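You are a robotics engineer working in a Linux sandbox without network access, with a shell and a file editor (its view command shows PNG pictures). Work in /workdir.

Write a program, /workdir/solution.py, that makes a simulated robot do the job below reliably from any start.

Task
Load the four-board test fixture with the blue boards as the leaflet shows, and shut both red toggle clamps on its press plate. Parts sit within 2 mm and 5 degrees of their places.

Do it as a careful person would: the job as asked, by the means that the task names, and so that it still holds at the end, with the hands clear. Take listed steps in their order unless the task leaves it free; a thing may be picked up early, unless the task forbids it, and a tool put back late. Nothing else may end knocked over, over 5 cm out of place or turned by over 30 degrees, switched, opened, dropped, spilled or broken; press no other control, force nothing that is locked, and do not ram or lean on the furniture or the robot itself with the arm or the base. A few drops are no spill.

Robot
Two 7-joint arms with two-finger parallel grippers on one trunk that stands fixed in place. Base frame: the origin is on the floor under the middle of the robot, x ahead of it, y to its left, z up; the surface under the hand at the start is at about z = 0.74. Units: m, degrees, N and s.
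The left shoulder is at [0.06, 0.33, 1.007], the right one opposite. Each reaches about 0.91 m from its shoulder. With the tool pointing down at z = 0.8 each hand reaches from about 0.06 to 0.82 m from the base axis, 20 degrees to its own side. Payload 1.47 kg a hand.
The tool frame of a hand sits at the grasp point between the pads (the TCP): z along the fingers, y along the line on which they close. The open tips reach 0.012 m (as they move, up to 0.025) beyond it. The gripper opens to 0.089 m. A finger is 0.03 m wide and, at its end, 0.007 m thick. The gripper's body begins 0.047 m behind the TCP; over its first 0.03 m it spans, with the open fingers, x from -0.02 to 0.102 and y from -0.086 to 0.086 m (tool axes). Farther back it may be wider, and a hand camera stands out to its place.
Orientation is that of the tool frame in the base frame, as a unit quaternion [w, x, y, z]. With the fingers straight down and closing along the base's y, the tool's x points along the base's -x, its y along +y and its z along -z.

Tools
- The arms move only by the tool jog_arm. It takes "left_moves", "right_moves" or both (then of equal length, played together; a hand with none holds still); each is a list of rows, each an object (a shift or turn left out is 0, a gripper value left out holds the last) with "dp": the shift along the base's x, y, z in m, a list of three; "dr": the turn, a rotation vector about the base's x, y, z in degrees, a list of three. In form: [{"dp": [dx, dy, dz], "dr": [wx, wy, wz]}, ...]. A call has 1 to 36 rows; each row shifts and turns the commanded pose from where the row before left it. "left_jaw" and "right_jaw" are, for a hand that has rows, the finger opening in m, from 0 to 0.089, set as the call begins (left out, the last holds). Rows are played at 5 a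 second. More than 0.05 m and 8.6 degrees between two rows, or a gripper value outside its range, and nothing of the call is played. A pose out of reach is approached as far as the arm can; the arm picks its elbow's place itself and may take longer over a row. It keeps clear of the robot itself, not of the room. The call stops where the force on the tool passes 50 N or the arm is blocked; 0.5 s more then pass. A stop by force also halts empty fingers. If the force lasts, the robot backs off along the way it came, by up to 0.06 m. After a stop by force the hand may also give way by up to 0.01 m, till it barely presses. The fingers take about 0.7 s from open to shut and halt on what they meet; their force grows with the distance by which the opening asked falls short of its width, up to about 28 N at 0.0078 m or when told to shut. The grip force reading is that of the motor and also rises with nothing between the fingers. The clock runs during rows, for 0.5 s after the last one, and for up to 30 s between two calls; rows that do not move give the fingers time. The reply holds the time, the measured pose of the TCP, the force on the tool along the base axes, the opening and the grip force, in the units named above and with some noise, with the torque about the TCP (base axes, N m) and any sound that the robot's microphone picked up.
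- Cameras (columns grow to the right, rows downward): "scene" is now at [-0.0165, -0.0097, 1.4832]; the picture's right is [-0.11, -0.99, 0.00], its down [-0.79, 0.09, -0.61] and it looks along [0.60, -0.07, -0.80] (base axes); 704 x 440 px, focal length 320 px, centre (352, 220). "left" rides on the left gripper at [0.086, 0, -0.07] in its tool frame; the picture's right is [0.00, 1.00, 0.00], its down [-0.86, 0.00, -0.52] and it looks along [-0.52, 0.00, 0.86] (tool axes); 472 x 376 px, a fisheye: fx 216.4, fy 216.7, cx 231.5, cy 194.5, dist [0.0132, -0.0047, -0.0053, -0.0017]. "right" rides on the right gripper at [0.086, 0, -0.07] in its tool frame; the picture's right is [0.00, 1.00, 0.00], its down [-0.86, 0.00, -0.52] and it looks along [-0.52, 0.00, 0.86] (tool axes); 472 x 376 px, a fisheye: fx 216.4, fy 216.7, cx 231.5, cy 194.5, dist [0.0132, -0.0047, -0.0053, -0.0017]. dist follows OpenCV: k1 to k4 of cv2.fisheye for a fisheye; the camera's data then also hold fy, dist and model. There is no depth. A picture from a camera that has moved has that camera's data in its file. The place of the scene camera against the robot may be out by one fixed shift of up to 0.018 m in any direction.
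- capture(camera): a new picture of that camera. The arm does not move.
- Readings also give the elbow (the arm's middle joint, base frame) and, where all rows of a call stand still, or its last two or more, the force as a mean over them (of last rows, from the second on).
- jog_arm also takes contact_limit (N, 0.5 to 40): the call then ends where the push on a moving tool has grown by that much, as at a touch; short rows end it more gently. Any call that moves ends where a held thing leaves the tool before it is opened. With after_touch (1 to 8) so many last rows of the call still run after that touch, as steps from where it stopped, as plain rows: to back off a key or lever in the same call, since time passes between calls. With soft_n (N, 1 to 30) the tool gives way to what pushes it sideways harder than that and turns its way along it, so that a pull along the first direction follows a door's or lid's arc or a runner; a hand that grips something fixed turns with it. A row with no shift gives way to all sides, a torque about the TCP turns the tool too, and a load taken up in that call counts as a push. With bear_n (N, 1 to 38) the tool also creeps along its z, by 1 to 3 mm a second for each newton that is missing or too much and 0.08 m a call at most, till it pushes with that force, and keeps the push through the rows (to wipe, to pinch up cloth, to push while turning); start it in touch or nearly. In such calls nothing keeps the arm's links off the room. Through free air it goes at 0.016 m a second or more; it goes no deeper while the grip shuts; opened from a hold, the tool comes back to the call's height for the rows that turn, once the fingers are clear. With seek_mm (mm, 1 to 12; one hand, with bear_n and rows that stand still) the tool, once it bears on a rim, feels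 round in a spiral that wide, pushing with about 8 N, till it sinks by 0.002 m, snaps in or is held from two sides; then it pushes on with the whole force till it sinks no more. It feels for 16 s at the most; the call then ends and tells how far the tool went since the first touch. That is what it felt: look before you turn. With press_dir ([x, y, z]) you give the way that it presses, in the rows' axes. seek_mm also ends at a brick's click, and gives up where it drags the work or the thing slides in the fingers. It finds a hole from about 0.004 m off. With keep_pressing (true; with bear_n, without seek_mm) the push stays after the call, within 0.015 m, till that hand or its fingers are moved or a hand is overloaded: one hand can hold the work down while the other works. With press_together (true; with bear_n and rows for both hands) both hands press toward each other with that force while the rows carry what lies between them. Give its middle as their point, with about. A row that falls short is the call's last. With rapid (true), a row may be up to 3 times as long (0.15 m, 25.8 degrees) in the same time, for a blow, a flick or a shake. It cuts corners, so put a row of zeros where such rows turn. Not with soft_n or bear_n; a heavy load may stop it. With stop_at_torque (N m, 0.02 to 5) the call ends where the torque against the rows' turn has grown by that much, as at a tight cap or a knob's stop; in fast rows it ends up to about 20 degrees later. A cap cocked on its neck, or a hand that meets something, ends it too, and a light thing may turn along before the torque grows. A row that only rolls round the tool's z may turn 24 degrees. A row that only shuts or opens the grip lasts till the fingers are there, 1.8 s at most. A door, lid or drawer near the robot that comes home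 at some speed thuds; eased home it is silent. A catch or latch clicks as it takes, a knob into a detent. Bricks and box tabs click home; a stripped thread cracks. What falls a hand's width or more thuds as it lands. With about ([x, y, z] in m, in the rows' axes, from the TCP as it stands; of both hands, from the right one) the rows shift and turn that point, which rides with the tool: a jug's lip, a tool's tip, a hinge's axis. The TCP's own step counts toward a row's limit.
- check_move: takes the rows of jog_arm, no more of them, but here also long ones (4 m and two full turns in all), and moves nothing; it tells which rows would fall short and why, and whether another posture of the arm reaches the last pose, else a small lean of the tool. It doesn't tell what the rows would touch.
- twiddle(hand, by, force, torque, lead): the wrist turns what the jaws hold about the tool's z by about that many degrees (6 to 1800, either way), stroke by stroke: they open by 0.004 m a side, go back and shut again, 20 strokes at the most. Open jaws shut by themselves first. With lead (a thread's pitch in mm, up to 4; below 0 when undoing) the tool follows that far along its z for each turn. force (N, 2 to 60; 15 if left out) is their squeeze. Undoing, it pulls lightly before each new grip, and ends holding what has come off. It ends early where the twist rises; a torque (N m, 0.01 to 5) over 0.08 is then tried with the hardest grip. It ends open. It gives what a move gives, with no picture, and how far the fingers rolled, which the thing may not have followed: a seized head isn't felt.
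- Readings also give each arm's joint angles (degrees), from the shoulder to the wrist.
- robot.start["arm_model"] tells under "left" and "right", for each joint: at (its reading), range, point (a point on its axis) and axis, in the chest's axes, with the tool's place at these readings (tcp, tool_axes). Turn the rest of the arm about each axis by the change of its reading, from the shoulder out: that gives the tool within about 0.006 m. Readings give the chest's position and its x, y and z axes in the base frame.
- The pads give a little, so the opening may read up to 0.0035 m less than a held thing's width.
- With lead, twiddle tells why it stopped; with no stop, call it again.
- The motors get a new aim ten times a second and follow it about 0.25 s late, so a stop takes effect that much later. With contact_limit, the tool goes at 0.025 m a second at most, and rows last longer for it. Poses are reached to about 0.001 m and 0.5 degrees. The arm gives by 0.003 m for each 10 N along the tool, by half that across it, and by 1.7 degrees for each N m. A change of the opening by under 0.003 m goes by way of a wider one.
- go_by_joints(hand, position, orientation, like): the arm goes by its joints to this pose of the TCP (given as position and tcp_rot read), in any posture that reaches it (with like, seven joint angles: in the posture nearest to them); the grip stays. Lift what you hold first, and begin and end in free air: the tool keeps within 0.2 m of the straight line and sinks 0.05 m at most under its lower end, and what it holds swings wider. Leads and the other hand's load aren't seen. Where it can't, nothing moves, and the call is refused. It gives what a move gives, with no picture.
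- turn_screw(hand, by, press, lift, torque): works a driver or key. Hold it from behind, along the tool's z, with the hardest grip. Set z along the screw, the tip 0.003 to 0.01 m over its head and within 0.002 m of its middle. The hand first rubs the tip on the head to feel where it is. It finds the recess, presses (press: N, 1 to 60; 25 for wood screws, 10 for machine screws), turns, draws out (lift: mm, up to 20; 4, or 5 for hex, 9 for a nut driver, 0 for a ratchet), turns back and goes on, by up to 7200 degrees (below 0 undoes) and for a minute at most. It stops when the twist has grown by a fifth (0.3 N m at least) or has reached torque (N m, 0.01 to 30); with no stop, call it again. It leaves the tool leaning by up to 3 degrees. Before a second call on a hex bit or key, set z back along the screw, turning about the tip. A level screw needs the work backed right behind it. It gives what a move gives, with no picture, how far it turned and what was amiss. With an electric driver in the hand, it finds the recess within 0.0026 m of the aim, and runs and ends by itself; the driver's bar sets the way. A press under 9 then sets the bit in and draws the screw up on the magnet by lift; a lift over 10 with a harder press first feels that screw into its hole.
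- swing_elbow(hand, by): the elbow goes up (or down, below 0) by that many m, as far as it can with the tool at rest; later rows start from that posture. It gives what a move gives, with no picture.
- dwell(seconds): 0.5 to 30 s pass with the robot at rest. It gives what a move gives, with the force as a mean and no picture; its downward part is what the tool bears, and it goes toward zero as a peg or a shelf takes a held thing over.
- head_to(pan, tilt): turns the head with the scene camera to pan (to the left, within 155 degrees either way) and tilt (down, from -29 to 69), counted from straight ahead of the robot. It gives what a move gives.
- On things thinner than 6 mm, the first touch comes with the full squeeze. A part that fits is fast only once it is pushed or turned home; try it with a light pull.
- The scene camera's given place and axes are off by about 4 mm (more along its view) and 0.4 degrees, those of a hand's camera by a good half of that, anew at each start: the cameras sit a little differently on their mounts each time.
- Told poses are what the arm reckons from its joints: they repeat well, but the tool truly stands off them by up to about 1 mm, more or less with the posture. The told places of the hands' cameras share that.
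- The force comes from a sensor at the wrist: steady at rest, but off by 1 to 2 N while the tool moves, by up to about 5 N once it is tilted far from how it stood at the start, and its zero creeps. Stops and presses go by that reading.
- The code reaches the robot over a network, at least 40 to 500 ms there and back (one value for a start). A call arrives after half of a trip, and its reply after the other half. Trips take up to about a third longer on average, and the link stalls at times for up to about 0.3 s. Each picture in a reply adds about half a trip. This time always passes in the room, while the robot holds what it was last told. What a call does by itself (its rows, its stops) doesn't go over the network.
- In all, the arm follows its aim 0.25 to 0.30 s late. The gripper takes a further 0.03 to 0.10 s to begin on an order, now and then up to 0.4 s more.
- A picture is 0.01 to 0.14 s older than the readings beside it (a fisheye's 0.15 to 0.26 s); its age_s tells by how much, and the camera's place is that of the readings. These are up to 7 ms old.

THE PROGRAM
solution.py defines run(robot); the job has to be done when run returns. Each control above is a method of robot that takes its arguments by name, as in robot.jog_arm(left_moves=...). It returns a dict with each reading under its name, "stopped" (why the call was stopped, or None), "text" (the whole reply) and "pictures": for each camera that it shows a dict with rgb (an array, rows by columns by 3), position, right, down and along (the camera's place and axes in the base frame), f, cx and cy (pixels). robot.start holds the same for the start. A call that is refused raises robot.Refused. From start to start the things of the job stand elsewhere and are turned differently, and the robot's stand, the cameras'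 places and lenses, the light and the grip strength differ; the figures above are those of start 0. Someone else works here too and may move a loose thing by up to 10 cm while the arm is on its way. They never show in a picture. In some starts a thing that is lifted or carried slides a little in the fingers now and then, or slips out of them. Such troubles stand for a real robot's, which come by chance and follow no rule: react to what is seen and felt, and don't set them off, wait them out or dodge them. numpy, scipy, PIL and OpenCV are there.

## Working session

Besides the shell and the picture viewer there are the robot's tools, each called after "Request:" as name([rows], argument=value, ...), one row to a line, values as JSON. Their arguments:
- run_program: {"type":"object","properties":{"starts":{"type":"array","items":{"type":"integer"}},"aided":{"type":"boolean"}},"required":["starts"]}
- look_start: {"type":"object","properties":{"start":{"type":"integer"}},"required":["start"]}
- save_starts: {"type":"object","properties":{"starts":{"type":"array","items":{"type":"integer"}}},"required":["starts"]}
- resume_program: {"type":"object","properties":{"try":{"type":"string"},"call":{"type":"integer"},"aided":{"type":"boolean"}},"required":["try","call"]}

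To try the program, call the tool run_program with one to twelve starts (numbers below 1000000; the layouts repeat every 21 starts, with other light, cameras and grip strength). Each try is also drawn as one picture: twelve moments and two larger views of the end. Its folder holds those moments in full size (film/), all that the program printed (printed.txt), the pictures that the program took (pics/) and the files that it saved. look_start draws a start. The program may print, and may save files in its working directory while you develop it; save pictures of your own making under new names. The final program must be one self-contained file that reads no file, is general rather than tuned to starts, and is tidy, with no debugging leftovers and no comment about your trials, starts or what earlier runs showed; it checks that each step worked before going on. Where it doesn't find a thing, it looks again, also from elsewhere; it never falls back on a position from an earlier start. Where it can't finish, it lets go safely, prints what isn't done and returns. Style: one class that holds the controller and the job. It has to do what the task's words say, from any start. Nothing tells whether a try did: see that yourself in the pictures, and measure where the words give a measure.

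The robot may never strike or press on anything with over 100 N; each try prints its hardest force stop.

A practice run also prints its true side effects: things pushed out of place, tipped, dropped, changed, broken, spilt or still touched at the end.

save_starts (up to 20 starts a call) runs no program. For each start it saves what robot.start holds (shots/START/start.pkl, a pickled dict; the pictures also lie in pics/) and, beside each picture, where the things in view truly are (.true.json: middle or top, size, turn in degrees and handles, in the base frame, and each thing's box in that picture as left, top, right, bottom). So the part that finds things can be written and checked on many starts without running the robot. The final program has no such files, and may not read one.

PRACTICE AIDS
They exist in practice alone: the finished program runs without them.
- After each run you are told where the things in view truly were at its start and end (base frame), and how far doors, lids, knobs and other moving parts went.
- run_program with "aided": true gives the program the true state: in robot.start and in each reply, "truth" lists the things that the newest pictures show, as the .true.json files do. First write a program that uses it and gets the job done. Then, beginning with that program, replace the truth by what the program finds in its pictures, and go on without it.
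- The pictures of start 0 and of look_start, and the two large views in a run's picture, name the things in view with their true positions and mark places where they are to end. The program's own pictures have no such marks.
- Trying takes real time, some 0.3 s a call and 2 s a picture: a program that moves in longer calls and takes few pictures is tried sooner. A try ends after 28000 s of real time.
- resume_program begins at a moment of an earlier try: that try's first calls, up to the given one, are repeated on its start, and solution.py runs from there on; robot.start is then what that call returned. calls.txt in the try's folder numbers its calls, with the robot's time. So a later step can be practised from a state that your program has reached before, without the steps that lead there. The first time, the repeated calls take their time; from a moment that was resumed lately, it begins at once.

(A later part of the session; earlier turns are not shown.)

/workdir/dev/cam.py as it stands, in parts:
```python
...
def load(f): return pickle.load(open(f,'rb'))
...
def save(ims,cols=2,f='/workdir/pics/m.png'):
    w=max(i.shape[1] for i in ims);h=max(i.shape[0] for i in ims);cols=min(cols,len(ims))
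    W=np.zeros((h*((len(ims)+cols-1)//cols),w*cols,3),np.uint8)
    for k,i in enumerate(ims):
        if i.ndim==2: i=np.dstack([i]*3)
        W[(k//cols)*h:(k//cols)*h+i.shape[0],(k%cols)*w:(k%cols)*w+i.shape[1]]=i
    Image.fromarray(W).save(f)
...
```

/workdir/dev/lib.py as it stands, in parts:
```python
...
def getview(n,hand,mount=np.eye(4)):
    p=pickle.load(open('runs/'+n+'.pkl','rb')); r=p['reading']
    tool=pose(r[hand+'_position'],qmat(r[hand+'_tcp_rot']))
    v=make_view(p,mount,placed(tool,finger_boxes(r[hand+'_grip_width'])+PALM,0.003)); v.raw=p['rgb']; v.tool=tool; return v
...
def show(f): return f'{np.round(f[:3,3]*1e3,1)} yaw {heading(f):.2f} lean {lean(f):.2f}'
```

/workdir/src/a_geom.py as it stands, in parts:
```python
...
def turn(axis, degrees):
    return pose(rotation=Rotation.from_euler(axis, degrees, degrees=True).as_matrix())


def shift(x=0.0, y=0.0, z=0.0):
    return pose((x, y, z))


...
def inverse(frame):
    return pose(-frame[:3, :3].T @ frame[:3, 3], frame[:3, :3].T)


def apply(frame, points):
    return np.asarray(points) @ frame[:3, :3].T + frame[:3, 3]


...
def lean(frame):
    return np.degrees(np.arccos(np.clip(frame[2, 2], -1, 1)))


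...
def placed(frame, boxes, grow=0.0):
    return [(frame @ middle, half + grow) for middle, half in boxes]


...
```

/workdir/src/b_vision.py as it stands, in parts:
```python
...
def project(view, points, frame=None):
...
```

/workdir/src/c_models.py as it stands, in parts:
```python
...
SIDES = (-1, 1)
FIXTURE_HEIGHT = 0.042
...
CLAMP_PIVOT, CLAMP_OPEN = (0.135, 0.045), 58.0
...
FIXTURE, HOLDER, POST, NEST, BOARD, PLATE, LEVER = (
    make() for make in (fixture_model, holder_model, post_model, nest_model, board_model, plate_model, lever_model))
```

```bash
cd /workdir && ls runs/* shots/0 shots/0/pics pics && cat shots/0/pics/000_scene.true.json | head -80 && cat dev/cam.py dev/mont.py
```

```text
pics:
m.png
sheet0.png
sheet12.png
sheet18.png
sheet6.png
z.png

runs/003_start5:
pics

runs/004_start5:
board0.pkl
calls.txt
film
film.png
fix0.pkl
fix1.pkl
leaf0.pkl
leaf1.pkl
nest0.pkl
pics
plate0.pkl
post0.pkl
printed.txt
solution.py

runs/005_start1:
board0.pkl
board1.pkl
board2.pkl
board3.pkl
board4.pkl
board5.pkl
board6.pkl
calls.txt
clamp0.pkl
clamp1.pkl
film
film.png
fix0.pkl
fix1.pkl
fix2.pkl
leaf0.pkl
leaf1.pkl
leaf2.pkl
leaf3.pkl
leaf4.pkl
nest0.pkl
nest1.pkl
nest2.pkl
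nest3.pkl
nest4.pkl
nest5.pkl
nest6.pkl
pics
plate0.pkl
plate1.pkl
plate2.pkl
plate3.pkl
plate4.pkl
post0.pkl
printed.txt
solution.py

runs/006_start1:
board10.pkl
board7.pkl
board8.pkl
board9.pkl
calls.txt
film
film.png
fix3.pkl
fix4.pkl
fix5.pkl
gA12.pkl
gA45.pkl
gA89.pkl
gB12.pkl
gB89.pkl
gC12.pkl
gC24.pkl
gC45.pkl
gC89.pkl
nest10.pkl
nest11.pkl
nest7.pkl
nest8.pkl
nest9.pkl
own0.pkl
own12.pkl
own24.pkl
own45.pkl
own89.pkl
pics
plate5.pkl
plate6.pkl
plate7.pkl
plate8.pkl
plate9.pkl
post1.pkl
post2.pkl
post3.pkl
printed.txt
solution.py

shots/0:
pics
start.pkl

shots/0/pics:
000_left.json
000_left.png
000_left.true.json
000_right.json
000_right.png
000_right.true.json
000_scene.json
000_scene.png
000_scene.true.json
{"time_s": 0.0, "things": [{"name": "guide post", "centre": [0.758, -0.325, 0.78], "size": [0.01, 0.01, 0.073], "yaw": 90.0, "tilt": 0, "foot_top_z": [0.744, 0.817], "box": [418, 146, 423, 156]}, {"name": "guide post", "centre": [0.758, -0.375, 0.78], "size": [0.01, 0.01, 0.073], "yaw": 90.0, "tilt": 0, "foot_top_z": [0.744, 0.817], "box": [433, 145, 438, 155]}, {"name": "probe nest", "centre": [0.572, 0.298, 0.752], "size": [0.24, 0.14, 0.025], "yaw": 142.0, "tilt": 0, "foot_top_z": [0.74, 0.765], "box": [172, 184, 268, 261]}, {"name": "timer board", "centre": [0.369, -0.109, 0.749], "size": [0.07, 0.044, 0.018], "yaw": -90.0, "tilt": 0, "foot_top_z": [0.74, 0.758], "box": [358, 258, 387, 276]}, {"name": "timer board", "centre": [0.356, -0.209, 0.749], "size": [0.07, 0.044, 0.018], "yaw": -170.0, "tilt": 0, "foot_top_z": [0.74, 0.758], "box": [399, 255, 425, 282]}, {"name": "timer board", "centre": [0.349, -0.004, 0.749], "size": [0.07, 0.044, 0.018], "yaw": 110.0, "tilt": 0, "foot_top_z": [0.74, 0.758], "box": [317, 266, 349, 291]}, {"name": "timer board",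 "centre": [0.474, -0.047, 0.757], "size": [0.07, 0.044, 0.018], "yaw": -132.0, "tilt": 11, "foot_top_z": [0.74, 0.773], "box": [330, 221, 359, 247]}, {"name": "press plate", "centre": [0.579, -0.439, 0.772], "size": [0.24, 0.14, 0.065], "yaw": -96.0, "tilt": 0, "foot_top_z": [0.74, 0.805], "box": [428, 171, 520, 212]}, {"name": "first clamp bar", "centre": [0.638, 0.088, 0.871], "moves": "turns", "axis": [-1.0, 0.0, 0.0], "pivot": [0.638, 0.095, 0.84], "now": 88.0, "shut_open": [0.0, 88.0], "box": [282, 160, 293, 173]}, {"name": "first toggle clamp", "centre": [0.638, 0.127, 0.854], "handles": [[0.638, 0.138, 0.86]], "moves": "turns", "axis": [-1.0, 0.0, 0.0], "pivot": [0.638, 0.085, 0.827], "now": 58.0, "shut_open": [0.0, 58.0], "box": [265, 165, 294, 179]}, {"name": "second clamp bar", "centre": [0.638, -0.188, 0.871], "moves": "turns", "axis": [1.0, 0.0, 0.0], "pivot": [0.638, -0.194, 0.84], "now": 88.0, "shut_open": [0.0, 88.0], "box": [383, 151, 394, 165]}, {"name": "second toggle clamp", "centre": [0.638, -0.227, 0.854], "handles": [[0.638, -0.238, 0.86]], "moves": "turns", "axis": [1.0, 0.0, 0.0], "pivot": [0.638, -0.185, 0.827], "now": 58.0, "shut_open": [0.0, 58.0], "box": [385, 154, 411, 171]}]}import numpy as np, pickle, cv2
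from PIL import Image
def load(f): return pickle.load(open(f,'rb'))
def axes(p):
    R=np.array([p['right'],p['down'],p['along']],float).T
    u,_,v=np.linalg.svd(R); return u@v
def proj(p,X):
    c=(np.asarray(X,float)-np.array(p['position']))@axes(p)
    if 'dist' not in p:
        return np.stack([p['cx']+p['f']*c[...,0]/c[...,2],p['cy']+p['f']*c[...,1]/c[...,2]],-1)
    r=np.hypot(c[...,0],c[...,1])+1e-12; t=np.arctan2(r,c[...,2]); k=p['dist']; t2=t*t
    d=t*(1+t2*(k[0]+t2*(k[1]+t2*(k[2]+t2*k[3]))))/r
    return np.stack([p['cx']+p['f']*d*c[...,0],p['cy']+p['fy']*d*c[...,1]],-1)
def ray(p,uv):
    uv=np.asarray(uv,float)
    x=(uv[...,0]-p['cx'])/p['f']; y=(uv[...,1]-p['cy'])/p.get('fy',p['f'])
    if 'dist' not in p: d=np.stack([x,y,np.ones_like(x)],-1)
    else:
        td=np.hypot(x,y)+1e-12; t=td.copy(); k=p['dist']
        for _ in range(10):
            t2=t*t; t=td/(1+t2*(k[0]+t2*(k[1]+t2*(k[2]+t2*k[3]))))
        d=np.stack([np.sin(t)*x/td,np.sin(t)*y/td,np.cos(t)],-1)
    d=d@axes(p).T
    return d/np.linalg.norm(d,axis=-1,keepdims=True)
def onz(p,uv,z):
    d=ray(p,uv); o=np.array(p['position']); return o+d*((z-o[2])/d[...,2])[...,None]
def rect(p,o,ex,ey,w,h,res):
    """plane picture: column along ex, row along -ey, centred on o"""
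    nx,ny=int(round(w/res)),int(round(h/res))
    a=(np.arange(nx)-(nx-1)/2)*res; b=-(np.arange(ny)-(ny-1)/2)*res
    X=np.array(o)+a[None,:,None]*np.array(ex)+b[:,None,None]*np.array(ey)
    uv=proj(p,X).astype(np.float32)
    return cv2.remap(np.ascontiguousarray(p['rgb']),uv[...,0],uv[...,1],cv2.INTER_CUBIC)
def tri(ps,uvs):
    A=np.zeros((3,3));b=np.zeros(3)
    for p,uv in zip(ps,uvs):
        d=ray(p,uv);M=np.eye(3)-np.outer(d,d);A+=M;b+=M@np.array(p['position'])
    return np.linalg.solve(A,b)
def save(ims,cols=2,f='/workdir/pics/m.png'):
    w=max(i.shape[1] for i in ims);h=max(i.shape[0] for i in ims);cols=min(cols,len(ims))
    W=np.zeros((h*((len(ims)+cols-1)//cols),w*cols,3),np.uint8)
    for k,i in enumerate(ims):
        if i.ndim==2: i=np.dstack([i]*3)
        W[(k//cols)*h:(k//cols)*h+i.shape[0],(k%cols)*w:(k%cols)*w+i.shape[1]]=i
    Image.fromarray(W).save(f)
def grid(im,res,step=0.01,col=(255,255,0)):
    im=im.copy();h,w=im.shape[:2]
    for i in range(-30,31):
        x=int(round((w-1)/2+i*step/res));y=int(round((h-1)/2-i*step/res))
        for j in range(-30,31):
            yy=int(round((h-1)/2-j*step/res))
            if 0<=x<w and 0<=yy<h: im[max(0,yy-1):yy+2,x]=col; im[yy,max(0,x-1):x+2]=col
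        if 0<=x<w: cv2.putText(im,f'{i*step*1000:.0f}',(x-8,10),0,0.35,col)
        if 0<=y<h: cv2.putText(im,f'{i*step*1000:.0f}',(0,y+4),0,0.35,col)
    return im
from scipy.optimize import least_squares
from scipy.spatial.transform import Rotation as Rot
def corr(p,e):
    """camera with its mounting error e=(shift in camera axes, rotvec) applied"""
    A=axes(p); q=dict(p); q['position']=np.array(p['position'])+A@e[:3]
    A=A@Rot.from_rotvec(e[3:]).as_matrix(); q['right'],q['down'],q['along']=A.T; return q
def ba(obs,e0=None,fit=True):
    """obs: list of (pic,{name:uv})"""
    names=sorted({n for _,o in obs for n in o}); names=[n for n in names if sum(n in o for _,o in obs)>1]
    X0=np.array([tri([p for p,o in obs if n in o],[o[n] for p,o in obs if n in o]) for n in names])
    e0=np.zeros(6) if e0 is None else e0
    def res(x):
        e=x[:6]; X=x[6:].reshape(-1,3); r=[(e-e0)/np.array([.003]*3+[.005]*3)*(0.3 if fit else 1e3)]
        for p,o in obs:
            q=corr(p,e); idx=[i for i,n in enumerate(names) if n in o]
            r.append((proj(q,X[idx])-np.array([o[names[i]] for i in idx])).ravel())
        return np.concatenate(r)
    s=least_squares(res,np.r_[e0,X0.ravel()],x_scale=1e-3,loss='soft_l1',f_scale=0.5)
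    print('rms',np.sqrt(np.mean(s.fun[6:]**2)),'e',np.round(s.x[:3]*1e3,2),np.round(np.degrees(s.x[3:6]),2))
    return s.x[:6],dict(zip(names,s.x[6:].reshape(-1,3)))
import sys,pickle,numpy as np
from PIL import Image
def load(f):
    if f.endswith('pkl'): return Image.fromarray(pickle.load(open(f,'rb'))['rgb'])
    return Image.open(f).convert('RGB')
def mont(files,out,scale=2,cols=2,crop=None):
    ims=[load(f) for f in files]
    if crop: ims=[i.crop(crop) for i in ims]
    ims=[i.resize((int(i.width*scale),int(i.height*scale)),Image.BICUBIC) for i in ims]
    w=max(i.width for i in ims);h=max(i.height for i in ims)
    cols=min(cols,len(ims))
    W=Image.new('RGB',(w*cols,h*((len(ims)+cols-1)//cols)))
    for k,i in enumerate(ims): W.paste(i,((k%cols)*w,(k//cols)*h))
    W.save(out)
if __name__=='__main__':
    a=sys.argv[1:]; crop=None
    if a[0].startswith('c'): crop=tuple(map(int,a[0][1:].split(','))); a=a[1:]
    mont(a[2:],'/workdir/pics/m.png',float(a[0]),int(a[1]),crop)
```

View /workdir/start0/pics/000_scene.png

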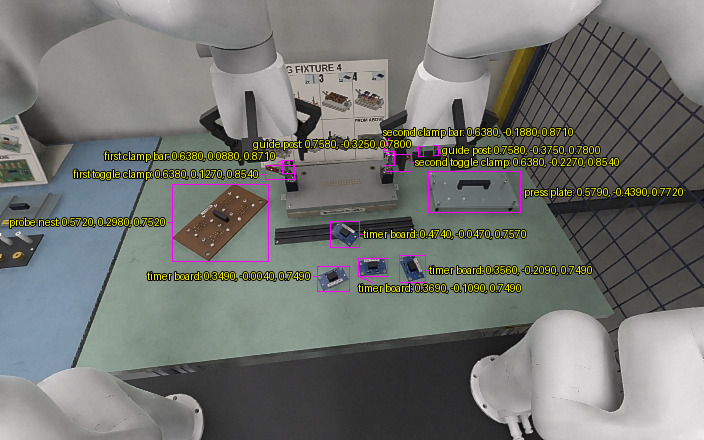

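```bash
cd /workdir && python dev/mont.py 1.3 3 runs/005_start1/clamp0.pkl runs/005_start1/clamp1.pkl runs/005_start1/fix0.pkl runs/006_start1/post1.pkl runs/006_start1/post2.pkl runs/006_start1/post3.pkl runs/006_start1/gB12.pkl runs/006_start1/gC45.pkl runs/006_start1/own12.pkl && cat runs/006_start1/printed.txt | head -20; cat dev/e3.py
```

```text
left t 2.3 at [0.3501 0.4198 1.0506] err [ 0.1 -0.2  0.6] 0.28 F [0.1, -0.4, 0.0] w 0.0887 stop None []
right t 6.4 at [ 0.3198 -0.1457  1.1702] err [-0.2 -0.7  0.2] 0.32 F [-0.2, -0.7, -0.4] w 0.0887 stop None []
right t 8.5 at [ 0.3203 -0.1445  1.1703] err [0.3 0.5 0.3] 0.33 F [-0.3, -0.8, -0.5] w 0.0887 stop None []
right t 11.0 at [ 0.3197 -0.1448  1.1695] err [-0.3  0.2 -0.5] 0.25 F [-0.1, -0.4, -0.2] w 0.0452 stop None []
right t 13.6 at [ 0.3197 -0.1448  1.1695] err [-0.3  0.2 -0.5] 0.25 F [0.0, -0.6, -0.2] w 0.012 stop None []
right t 17.9 at [ 0.3201 -0.1456  1.1699] err [ 0.1 -0.6 -0.1] 0.26 F [-0.1, -0.5, -0.5] w 0.012 stop None []
right t 20.4 at [ 0.32   -0.1452  1.1699] err [ 0.  -0.2 -0.1] 0.34 F [-0.2, -0.4, -0.5] w 0.0887 stop None []
right t 24.6 at [ 0.3201 -0.1446  1.1697] err [ 0.1  0.4 -0.3] 0.38 F [-0.2, -0.4, 0.0] w 0.0887 stop None []
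right t 26.7 at [ 0.3198 -0.1448  1.17  ] err [-0.2  0.2  0. ] 0.15 F [-0.3, -0.4, -0.3] w 0.0887 stop None []
right t 29.3 at [ 0.3198 -0.1448  1.17  ] err [-0.2  0.2  0. ] 0.15 F [-0.2, -0.6, -0.4] w 0.0445 stop None []
right t 32.0 at [ 0.3198 -0.1448  1.17  ] err [-0.2  0.2  0. ] 0.15 F [-0.2, -0.6, -0.5] w 0.0235 stop None []
right t 34.6 at [ 0.3206 -0.1453  1.17  ] err [ 0.6 -0.3  0. ] 0.34 F [-0.1, -0.4, -0.3] w 0.0115 stop None []
right t 37.6 at [ 0.3301 -0.1004  0.9506] err [ 0.1 -0.4  0.6] 0.53 F [-0.4, -0.1, 0.0] w 0.0115 stop None []
right t 39.4 at [ 0.2496 -0.1995  0.7996] err [-0.4  0.5 -0.4] 0.37 F [0.0, 0.1, 0.2] w 0.0115 stop None []
right t 41.5 at [ 0.2507 -0.2002  0.8007] err [ 0.7 -0.2  0.7] 0.32 F [-0.3, 0.1, -0.1] w 0.0 stop None []
right t 44.1 at [ 0.2498 -0.1999  0.7994] err [-0.2  0.1 -0.6] 0.45 F [-0.3, 0.0, -0.2] w 0.012 stop None []
right t 46.6 at [ 0.25   -0.2001  0.8001] err [ 0.  -0.1  0.1] 0.14 F [0.0, 0.4, 0.0] w 0.024 stop None []
right t 49.3 at [ 0.25   -0.2001  0.8001] err [ 0.  -0.1  0.1] 0.18 F [-0.2, 0.2, 0.0] w 0.0447 stop None []
right t 51.9 at [ 0.2502 -0.1998  0.8002] err [0.2 0.2 0.2] 0.27 F [0.0, 0.0, 0.2] w 0.0887 stop None []
right t 55.1 at [ 0.3299 -0.0059  0.8002] err [-0.1  0.1  0.2] 0.27 F [-0.1, 0.3, 0.1] w 0.0887 stop None []
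def run(robot):
    b=B(robot)
    b.move('left',[0.35,0.42,1.05],rz(60)@DOWN)
    b.call('head_to',pan=-22,tilt=38)
    R0=rz(-22)@ry(38)@DOWN
    P=[0.32,-0.145,1.17]
    b.move('right',P,R0,still=2)
    for w in [0.089,0.045,0.012]:
        b.move('right',P,R0,jaw=w,still=5); b.snap('scene',f'gA{int(w*1000)}')
    b.move('right',P,R0@rz(90),still=2); b.snap('scene','gB12')
    b.move('right',P,R0@rz(90),jaw=0.089,still=5); b.snap('scene','gB89')
    b.move('right',P,R0@rz(179),still=2);
    for w in [0.089,0.045,0.024,0.012]:
        b.move('right',P,R0@rz(179),jaw=w,still=5); b.snap('scene',f'gC{int(w*1000)}')
    b.move('right',[0.33,-0.1,0.95],rz(-150)@DOWN)
    b.move('right',[0.25,-0.2,0.80],rz(-179)@DOWN)
    for w in [0.0,0.012,0.024,0.045,0.089]:
        b.move('right',[0.25,-0.2,0.80],rz(-179)@DOWN,jaw=w,still=5); b.snap('right',f'own{int(w*1000)}')
    # board
    b.move('right',[0.33,-0.006,0.80],rz(-179)@ry(20)@DOWN,still=3); b.snap('right','board7')
    b.move('right',[0.358,-0.006,0.86],rz(-179)@DOWN,still=3); b.snap('right','board8')
    b.move('right',[0.358,-0.006,0.78],rz(-82)@DOWN,still=3); b.snap('right','board9')
    b.move('right',[0.40,0.02,0.79],rz(-82)@DOWN,still=3); b.snap('right','board10')
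    b.move('right',[0.45,-0.2,0.90],rz(-82)@DOWN)
    # plate
    b.move('right',[0.502,-0.337,0.87],rz(-62)@DOWN,still=3); b.snap('right','plate5')
    b.move('right',[0.502,-0.337,0.83],rz(-62)@ry(-20)@DOWN,still=3); b.snap('right','plate6')
    b.move('right',[0.502,-0.337,0.87],rz(-152)@DOWN,still=3); b.snap('right','plate7')
    b.move('right',[0.502,-0.337,0.87],rz(-242)@ry(20)@DOWN,still=3); b.snap('right','plate8')
    b.move('right',[0.502,-0.337,0.83],rz(-242)@DOWN,still=3); b.snap('right','plate9')
    b.move('right',[0.6,-0.32,0.93],rz(-180)@DOWN)
    # holder
    b.move('right',[0.73,-0.30,0.85],ry(-30)@rz(180)@DOWN,still=3); b.snap('right','post1')
    b.move('right',[0.72,-0.30,0.85],ry(-10)@rz(180)@DOWN,still=3); b.snap('right','post2')
    b.move('right',[0.74,-0.31,0.86],ry(-20)@rz(-90)@DOWN,still=3); b.snap('right','post3')
    b.move('right',[0.65,-0.3,1.0],ry(-10)@rz(-90)@DOWN)
    b.move('right',[0.638,0.0,0.98],ry(-15)@rz(-90)@DOWN,still=3); b.snap('right','fix3')
    b.move('right',[0.61,0.0,0.95],ry(-25)@rz(-179)@DOWN,still=3); b.snap('right','fix4')
    b.move('right',[0.61,0.0,0.85],ry(-25)@rz(-179)@DOWN,still=3); b.snap('right','fix5')
    b.move('right',[0.55,-0.1,1.02],rz(-179)@DOWN)
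    b.move('right',[0.35,-0.3,1.05],rz(-150)@DOWN)
    b.move('left',[0.525,0.39,0.90],rz(68)@ry(15)@DOWN,still=3); b.snap('left','nest7')
    b.move('left',[0.525,0.39,0.83],rz(68)@ry(-25)@DOWN,still=3); b.snap('left','nest8')
    b.move('left',[0.525,0.39,0.85],rz(158)@DOWN,still=3); b.snap('left','nest9')
    b.move('left',[0.525,0.39,0.83],rz(248)@DOWN,still=3); b.snap('left','nest10')
    b.move('left',[0.48,0.40,0.85],rz(248)@ry(20)@DOWN,still=3); b.snap('left','nest11')
```

View /workdir/pics/m.png

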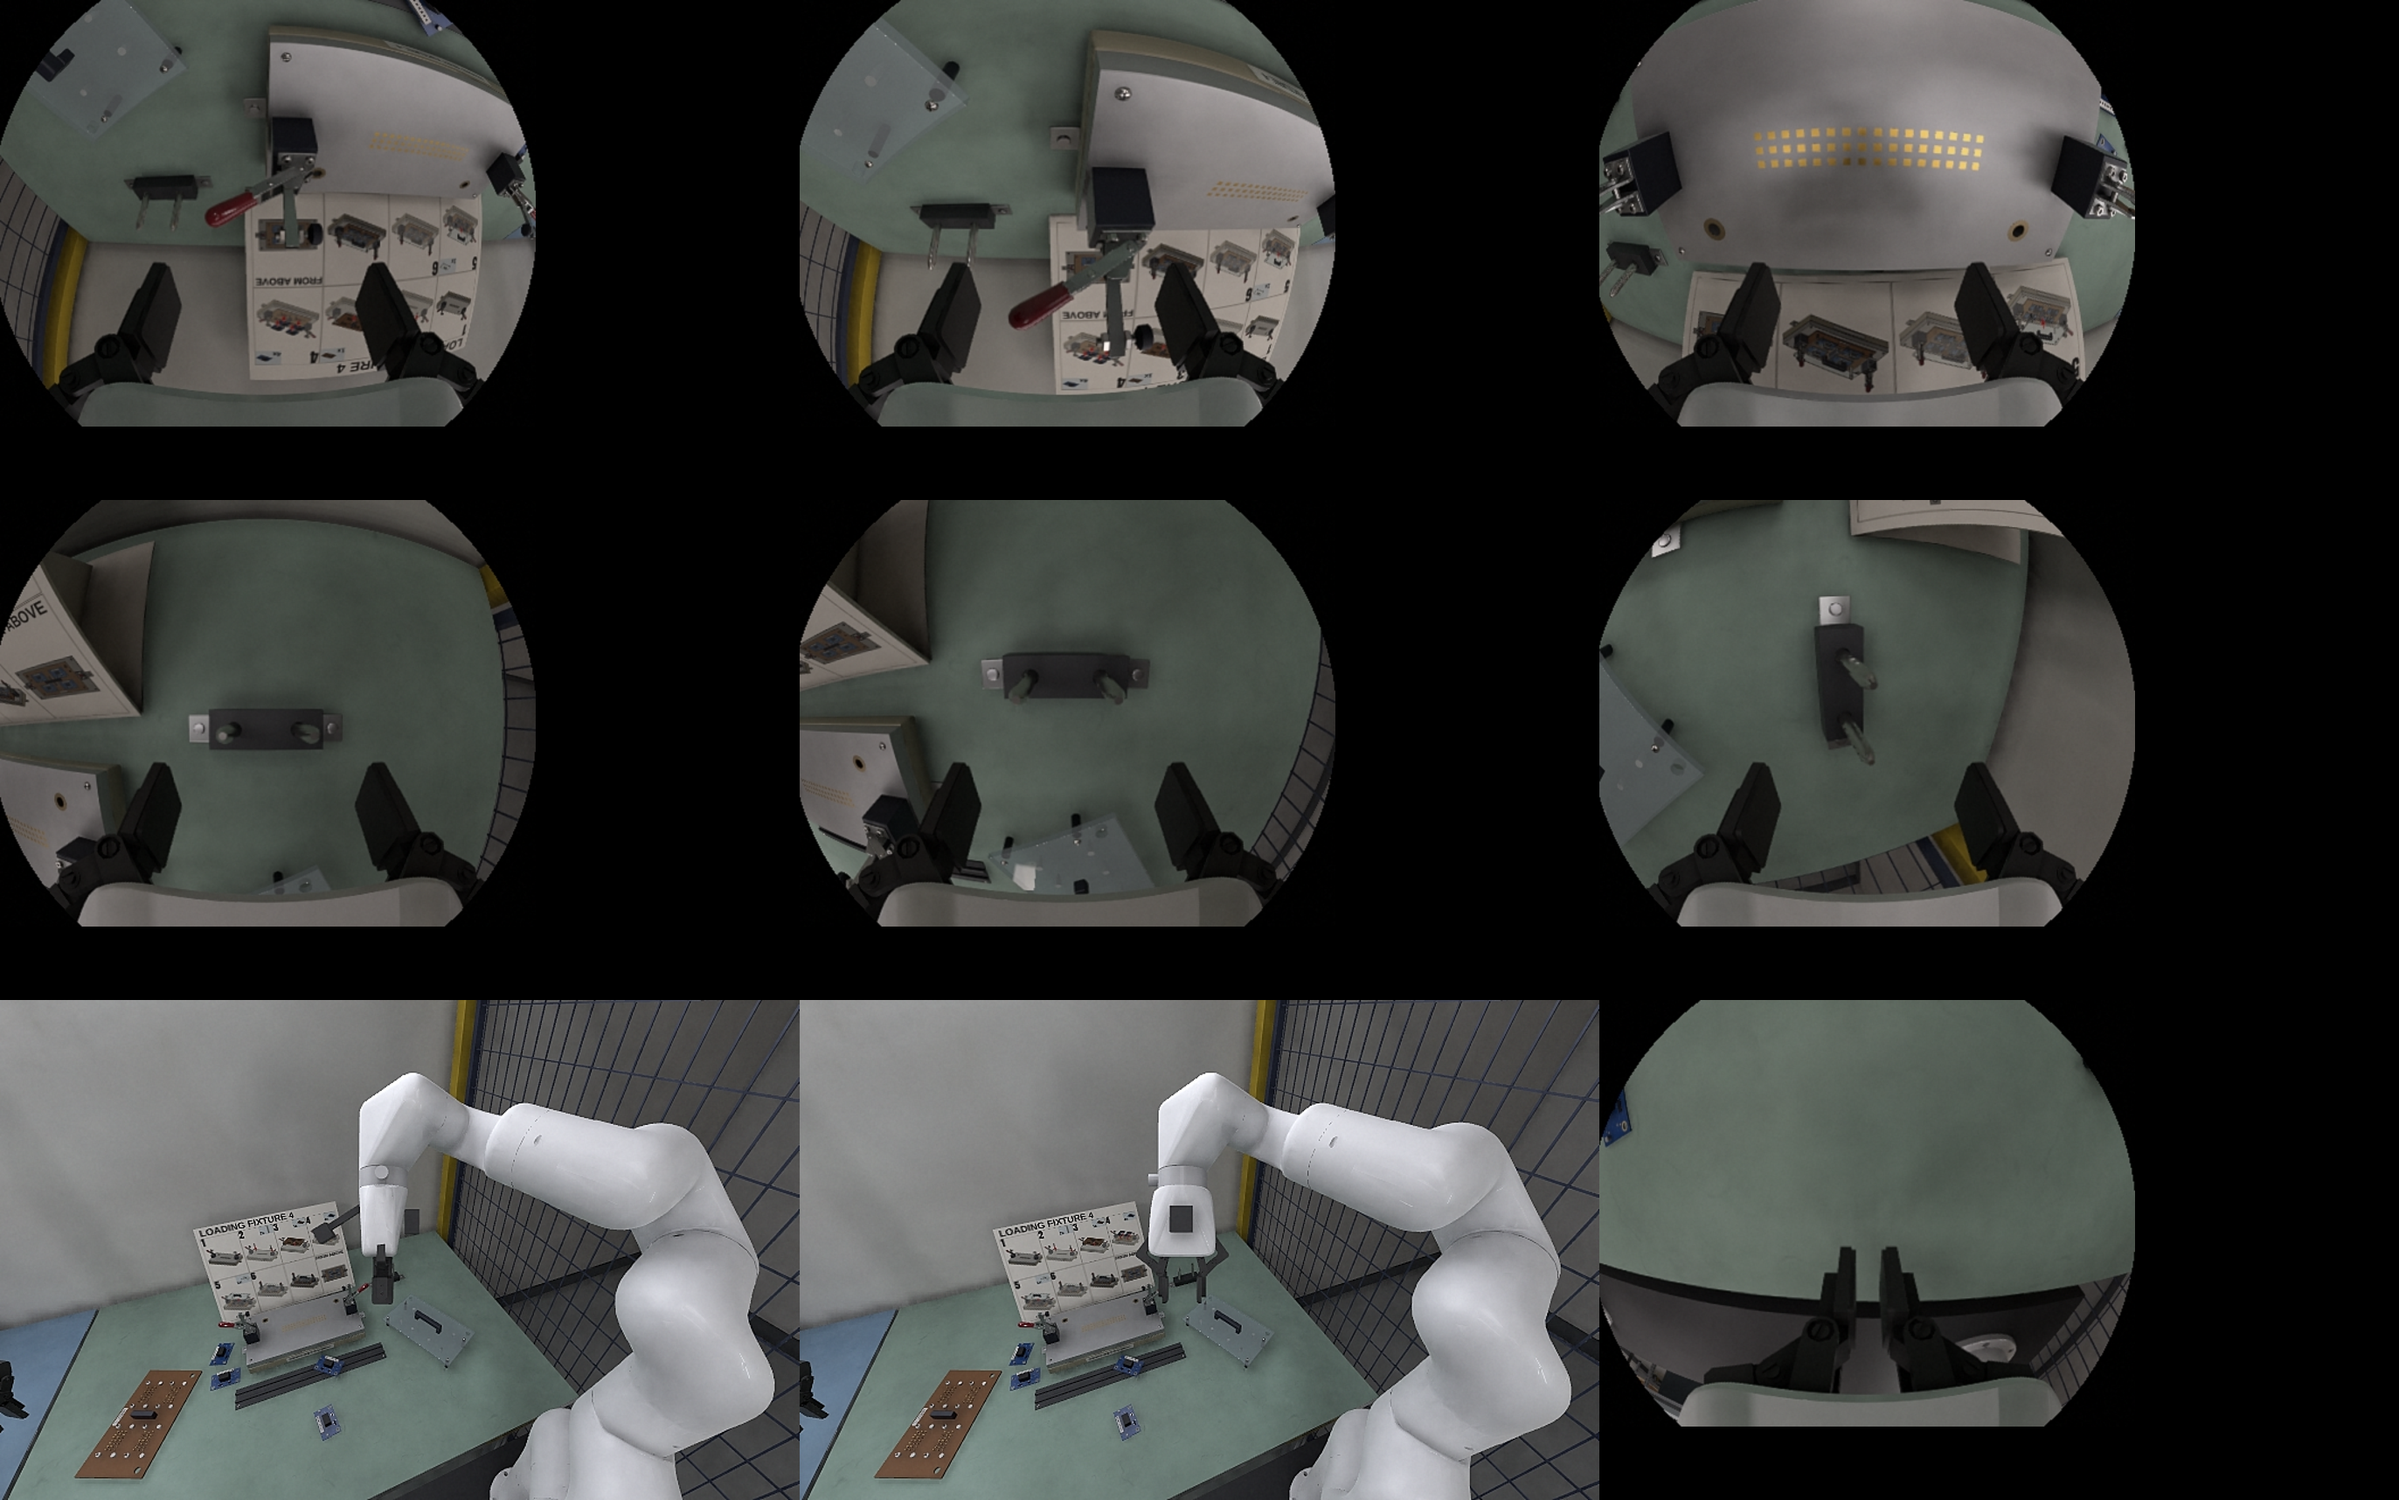

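```bash
cd /workdir && cat >> src/c_models.py <<'EOF'


def lever_frame(side, angle):
    """The pose of a clamp's lever in the fixture's frame, opened by this angle."""
    return turn('z', 90 - 90 * side) @ shift(CLAMP_PIVOT[0], 0, CLAMP_PIVOT[1]) @ turn('y', angle)


def clamp_boxes(side, shut):
    """The clamp without its lever."""
    base = [box((0.1236, 0.162), 0.0197, (0, 0.0375)), box((0.128, 0.158), 0.009, (0.0375, 0.064))]
    if shut:
        bar = [box((0.096, 0.15), 0.006, (0.052, 0.064)), box((0.1, 0.116), 0.008, (0.04, 0.078))]
    else:
        bar = [box((0.139, 0.151), 0.006, (0.05, 0.107)), box((0.122, 0.162), 0.008, (0.087, 0.103))]
    return placed(turn('z', 90 - 90 * side), base + bar)


BENCH = box(0.61, (-0.445, 0.35), (-0.2, -FIXTURE_HEIGHT))
BODY = box(0.163, 0.088, (-FIXTURE_HEIGHT, 0))
RACK = box(0.2, (-0.157, -0.107), (-FIXTURE_HEIGHT, -0.033))
LEAFLET = placed(shift(0, 0.122, -FIXTURE_HEIGHT) @ turn('x', -31.8), [box((-0.255, 0.185), (0, 0.01), (0, 0.32))])[0]
FENCE, WALL = box((0.61, 0.7), 1, 1), box(1, (0.36, 0.5), 1)
STATION = [BENCH, BODY, RACK, LEAFLET, FENCE, WALL, box(0.182, 0.012, (-FIXTURE_HEIGHT, -0.035))]
EOF
cat >> dev/lib.py <<'EOF'
def wire(view,boxes,sc=2,im=None,col=(0,255,255)):
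    if im is None: im=cv2.resize((255*np.clip(view.rgb*0.5,0,1)**0.8).astype(np.uint8),None,fx=sc,fy=sc,interpolation=cv2.INTER_CUBIC)
    for m,h in boxes:
        for i,a in enumerate(CORNERS):
            for b in CORNERS[i+1:]:
                if (a!=b).sum()==1:
                    P=apply(m,(a+np.linspace(0,1,20)[:,None]*(b-a))*h); P=P[apply(inverse(view.frame),P)[:,2]>0.02]
                    if len(P)>1: cv2.polylines(im,[np.clip(((project(view,P)+.5)*sc-.5)*16,-1e6,1e6).astype(np.int32)],False,col,1,cv2.LINE_AA,4)
    return im
def truth(s):
    th={}
    for c in ['scene','left','right']:
        for t in json.load(open(f'/workdir/shots/{s}/pics/000_{c}.true.json'))['things']: th[(t['name'],tuple(t['centre']))]=t
    return list(th.values())
EOF
cat > /tmp/t.py <<'EOF'
exec(open('dev/lib.py').read())
Mr=np.load('dev/M1r.npy')
T=truth(1); pv=np.mean([t['pivot'] for t in T if 'toggle' in t['name']],0); F=shift(pv[0],pv[1],.782)@turn('z',-90)
ims=[]
for n in ['005_start1/clamp0','005_start1/clamp1','006_start1/fix3','006_start1/post2']:
    v=getview(n,'right',Mr); f=fit(FIXTURE,F,[v],(.003,.003,.002,.3,.3,1)); print(show(f.frame),f.quality)
    bx=STATION[1:4]+STATION[6:]
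    for s in SIDES: bx=bx+clamp_boxes(s,False)+placed(lever_frame(s,58),[box(.008,.008,(0,.082))])
    im=wire(v,placed(F,bx),3)
    ims.append(im[:900,200:1300])
    for s in SIDES:
        r=fit(LEVER,F@lever_frame(s,58),[v],(1e-5,1e-5,1e-5,1,10,1e-3)); print(s,r.quality,r.count,lean(r.frame))
save(ims)
for s in range(21):
    st=pickle.load(open(f'shots/{s}/start.pkl','rb')); print(s,st['left_position'],st['right_position'],st['left_tcp_rot'],st['head pan, tilt'],st['chest position'])
EOF
python /tmp/t.py
```

```text
[638.4  -0.1 782.1] yaw -90.08 lean 0.06 0.9314285714285714
-1 0.0 0 58.00000000000001
1 0.8333333333333334 20 57.62604903742097
[637.9  -0.  782.5] yaw -90.13 lean 0.11 0.758957654723127
-1 0.0 0 58.00000000000001
1 0.5833333333333334 14 57.444650462509394
[637.9   0.1 782. ] yaw -90.22 lean 0.06 0.9587378640776699
-1 0.0 0 58.00000000000001
1 0.875 21 61.65964523395451
[639.6  -0.2 782.1] yaw -90.23 lean 0.06 0.638095238095238
-1 0.0 0 58.00000000000001
1 0.0 0 58.00000000000001
0 [0.3847, 0.0725, 1.1322] [0.3474, -0.1805, 1.1265] [0.001, 0.0, 1.0, -0.002] [-6.5, 52.8] [0.0, -0.0002, 1.0071]
1 [0.4247, 0.1843, 1.0334] [0.3663, -0.1387, 1.084] [0.0, 0.0, 1.0, 0.0] [-3.9, 52.5] [0.0001, -0.0, 1.0071]
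2 [0.3562, 0.1614, 1.1273] [0.269, -0.5362, 1.033] [0.0, 0.0, 1.0, 0.0] [-7.0, 51.2] [-0.0001, -0.0002, 1.007]
3 [0.3737, 0.1165, 1.0762] [0.4013, -0.2305, 1.0527] [0.001, 0.0, 1.0, 0.0] [-5.4, 53.1] [-0.0, -0.0, 1.0071]
4 [0.372, 0.1226, 1.0963] [0.3894, -0.2498, 1.1027] [0.0, -0.001, 1.0, 0.0] [-8.7, 52.9] [0.0002, 0.0001, 1.007]
5 [0.4207, 0.1926, 1.0594] [0.4243, -0.1831, 1.0367] [0.0, 0.0, 1.0, 0.0] [0.3, 51.1] [0.0, 0.0001, 1.007]
6 [0.3852, 0.0692, 1.1158] [0.4311, -0.2789, 1.0739] [0.0, -0.001, 1.0, 0.0] [-2.0, 51.0] [0.0001, -0.0002, 1.007]
7 [0.4209, 0.1915, 1.0286] [0.4287, -0.1735, 1.0262] [-0.001, 0.0, 1.0, 0.001] [-4.2, 54.0] [-0.0001, -0.0, 1.0069]
8 [0.3686, 0.132, 1.1039] [0.4126, -0.2096, 1.0544] [0.0, 0.0, 1.0, 0.0] [-4.8, 48.6] [-0.0001, 0.0001, 1.0071]
9 [0.4514, 0.1026, 1.0499] [0.3779, -0.2671, 1.0983] [0.0, -0.001, 1.0, 0.0] [-3.0, 49.9] [0.0001, 0.0002, 1.0071]
10 [0.43, 0.3927, 1.0423] [0.4615, -0.0361, 1.1127] [0.001, -0.001, 1.0, 0.0] [0.9, 52.7] [-0.0, -0.0001, 1.0069]
11 [0.4031, 0.2259, 1.0985] [0.3011, -0.4974, 1.047] [-0.001, -0.001, 1.0, 0.0] [5.8, 54.8] [0.0, -0.0001, 1.007]
12 [0.4186, 0.1979, 1.0365] [0.3687, -0.1321, 1.1074] [0.0, 0.0, 1.0, 0.0] [-3.3, 53.7] [-0.0004, 0.0001, 1.0071]
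13 [0.3651, 0.1414, 1.0908] [0.3838, -0.2569, 1.1121] [0.0, 0.0, 1.0, 0.0] [-7.3, 52.3] [-0.0001, 0.0001, 1.0069]
14 [0.4302, 0.1713, 1.0639] [0.436, -0.1557, 1.0445] [0.0, -0.001, 1.0, 0.0] [-0.9, 51.4] [0.0002, 0.0, 1.007]
15 [0.4181, 0.1983, 1.0869] [0.3654, -0.1411, 1.1185] [-0.001, 0.0, 1.0, 0.001] [5.8, 52.9] [-0.0001, 0.0, 1.007]
16 [0.3996, 0.2334, 1.0838] [0.3847, -0.0732, 1.0927] [0.0, 0.0, 1.0, 0.0] [0.9, 53.4] [-0.0, -0.0001, 1.007]
17 [0.4378, 0.1505, 1.0616] [0.3958, -0.24, 1.0434] [0.0, -0.001, 1.0, 0.0] [-8.0, 50.4] [0.0001, -0.0, 1.007]
18 [0.42, 0.1934, 1.0603] [0.4011, -0.2312, 1.0466] [0.0, 0.0, 1.0, 0.0] [3.1, 54.9] [0.0001, -0.0, 1.0068]
19 [0.3239, 0.2206, 1.1321] [0.3729, -0.1197, 1.0853] [0.0, 0.0, 1.0, 0.0] [4.8, 53.0] [0.0001, -0.0, 1.0071]
20 [0.4208, 0.1917, 1.0398] [0.4494, -0.1094, 1.0426] [0.0, 0.0, 1.0, -0.001] [2.2, 50.7] [0.0, 0.0001, 1.0071]
```

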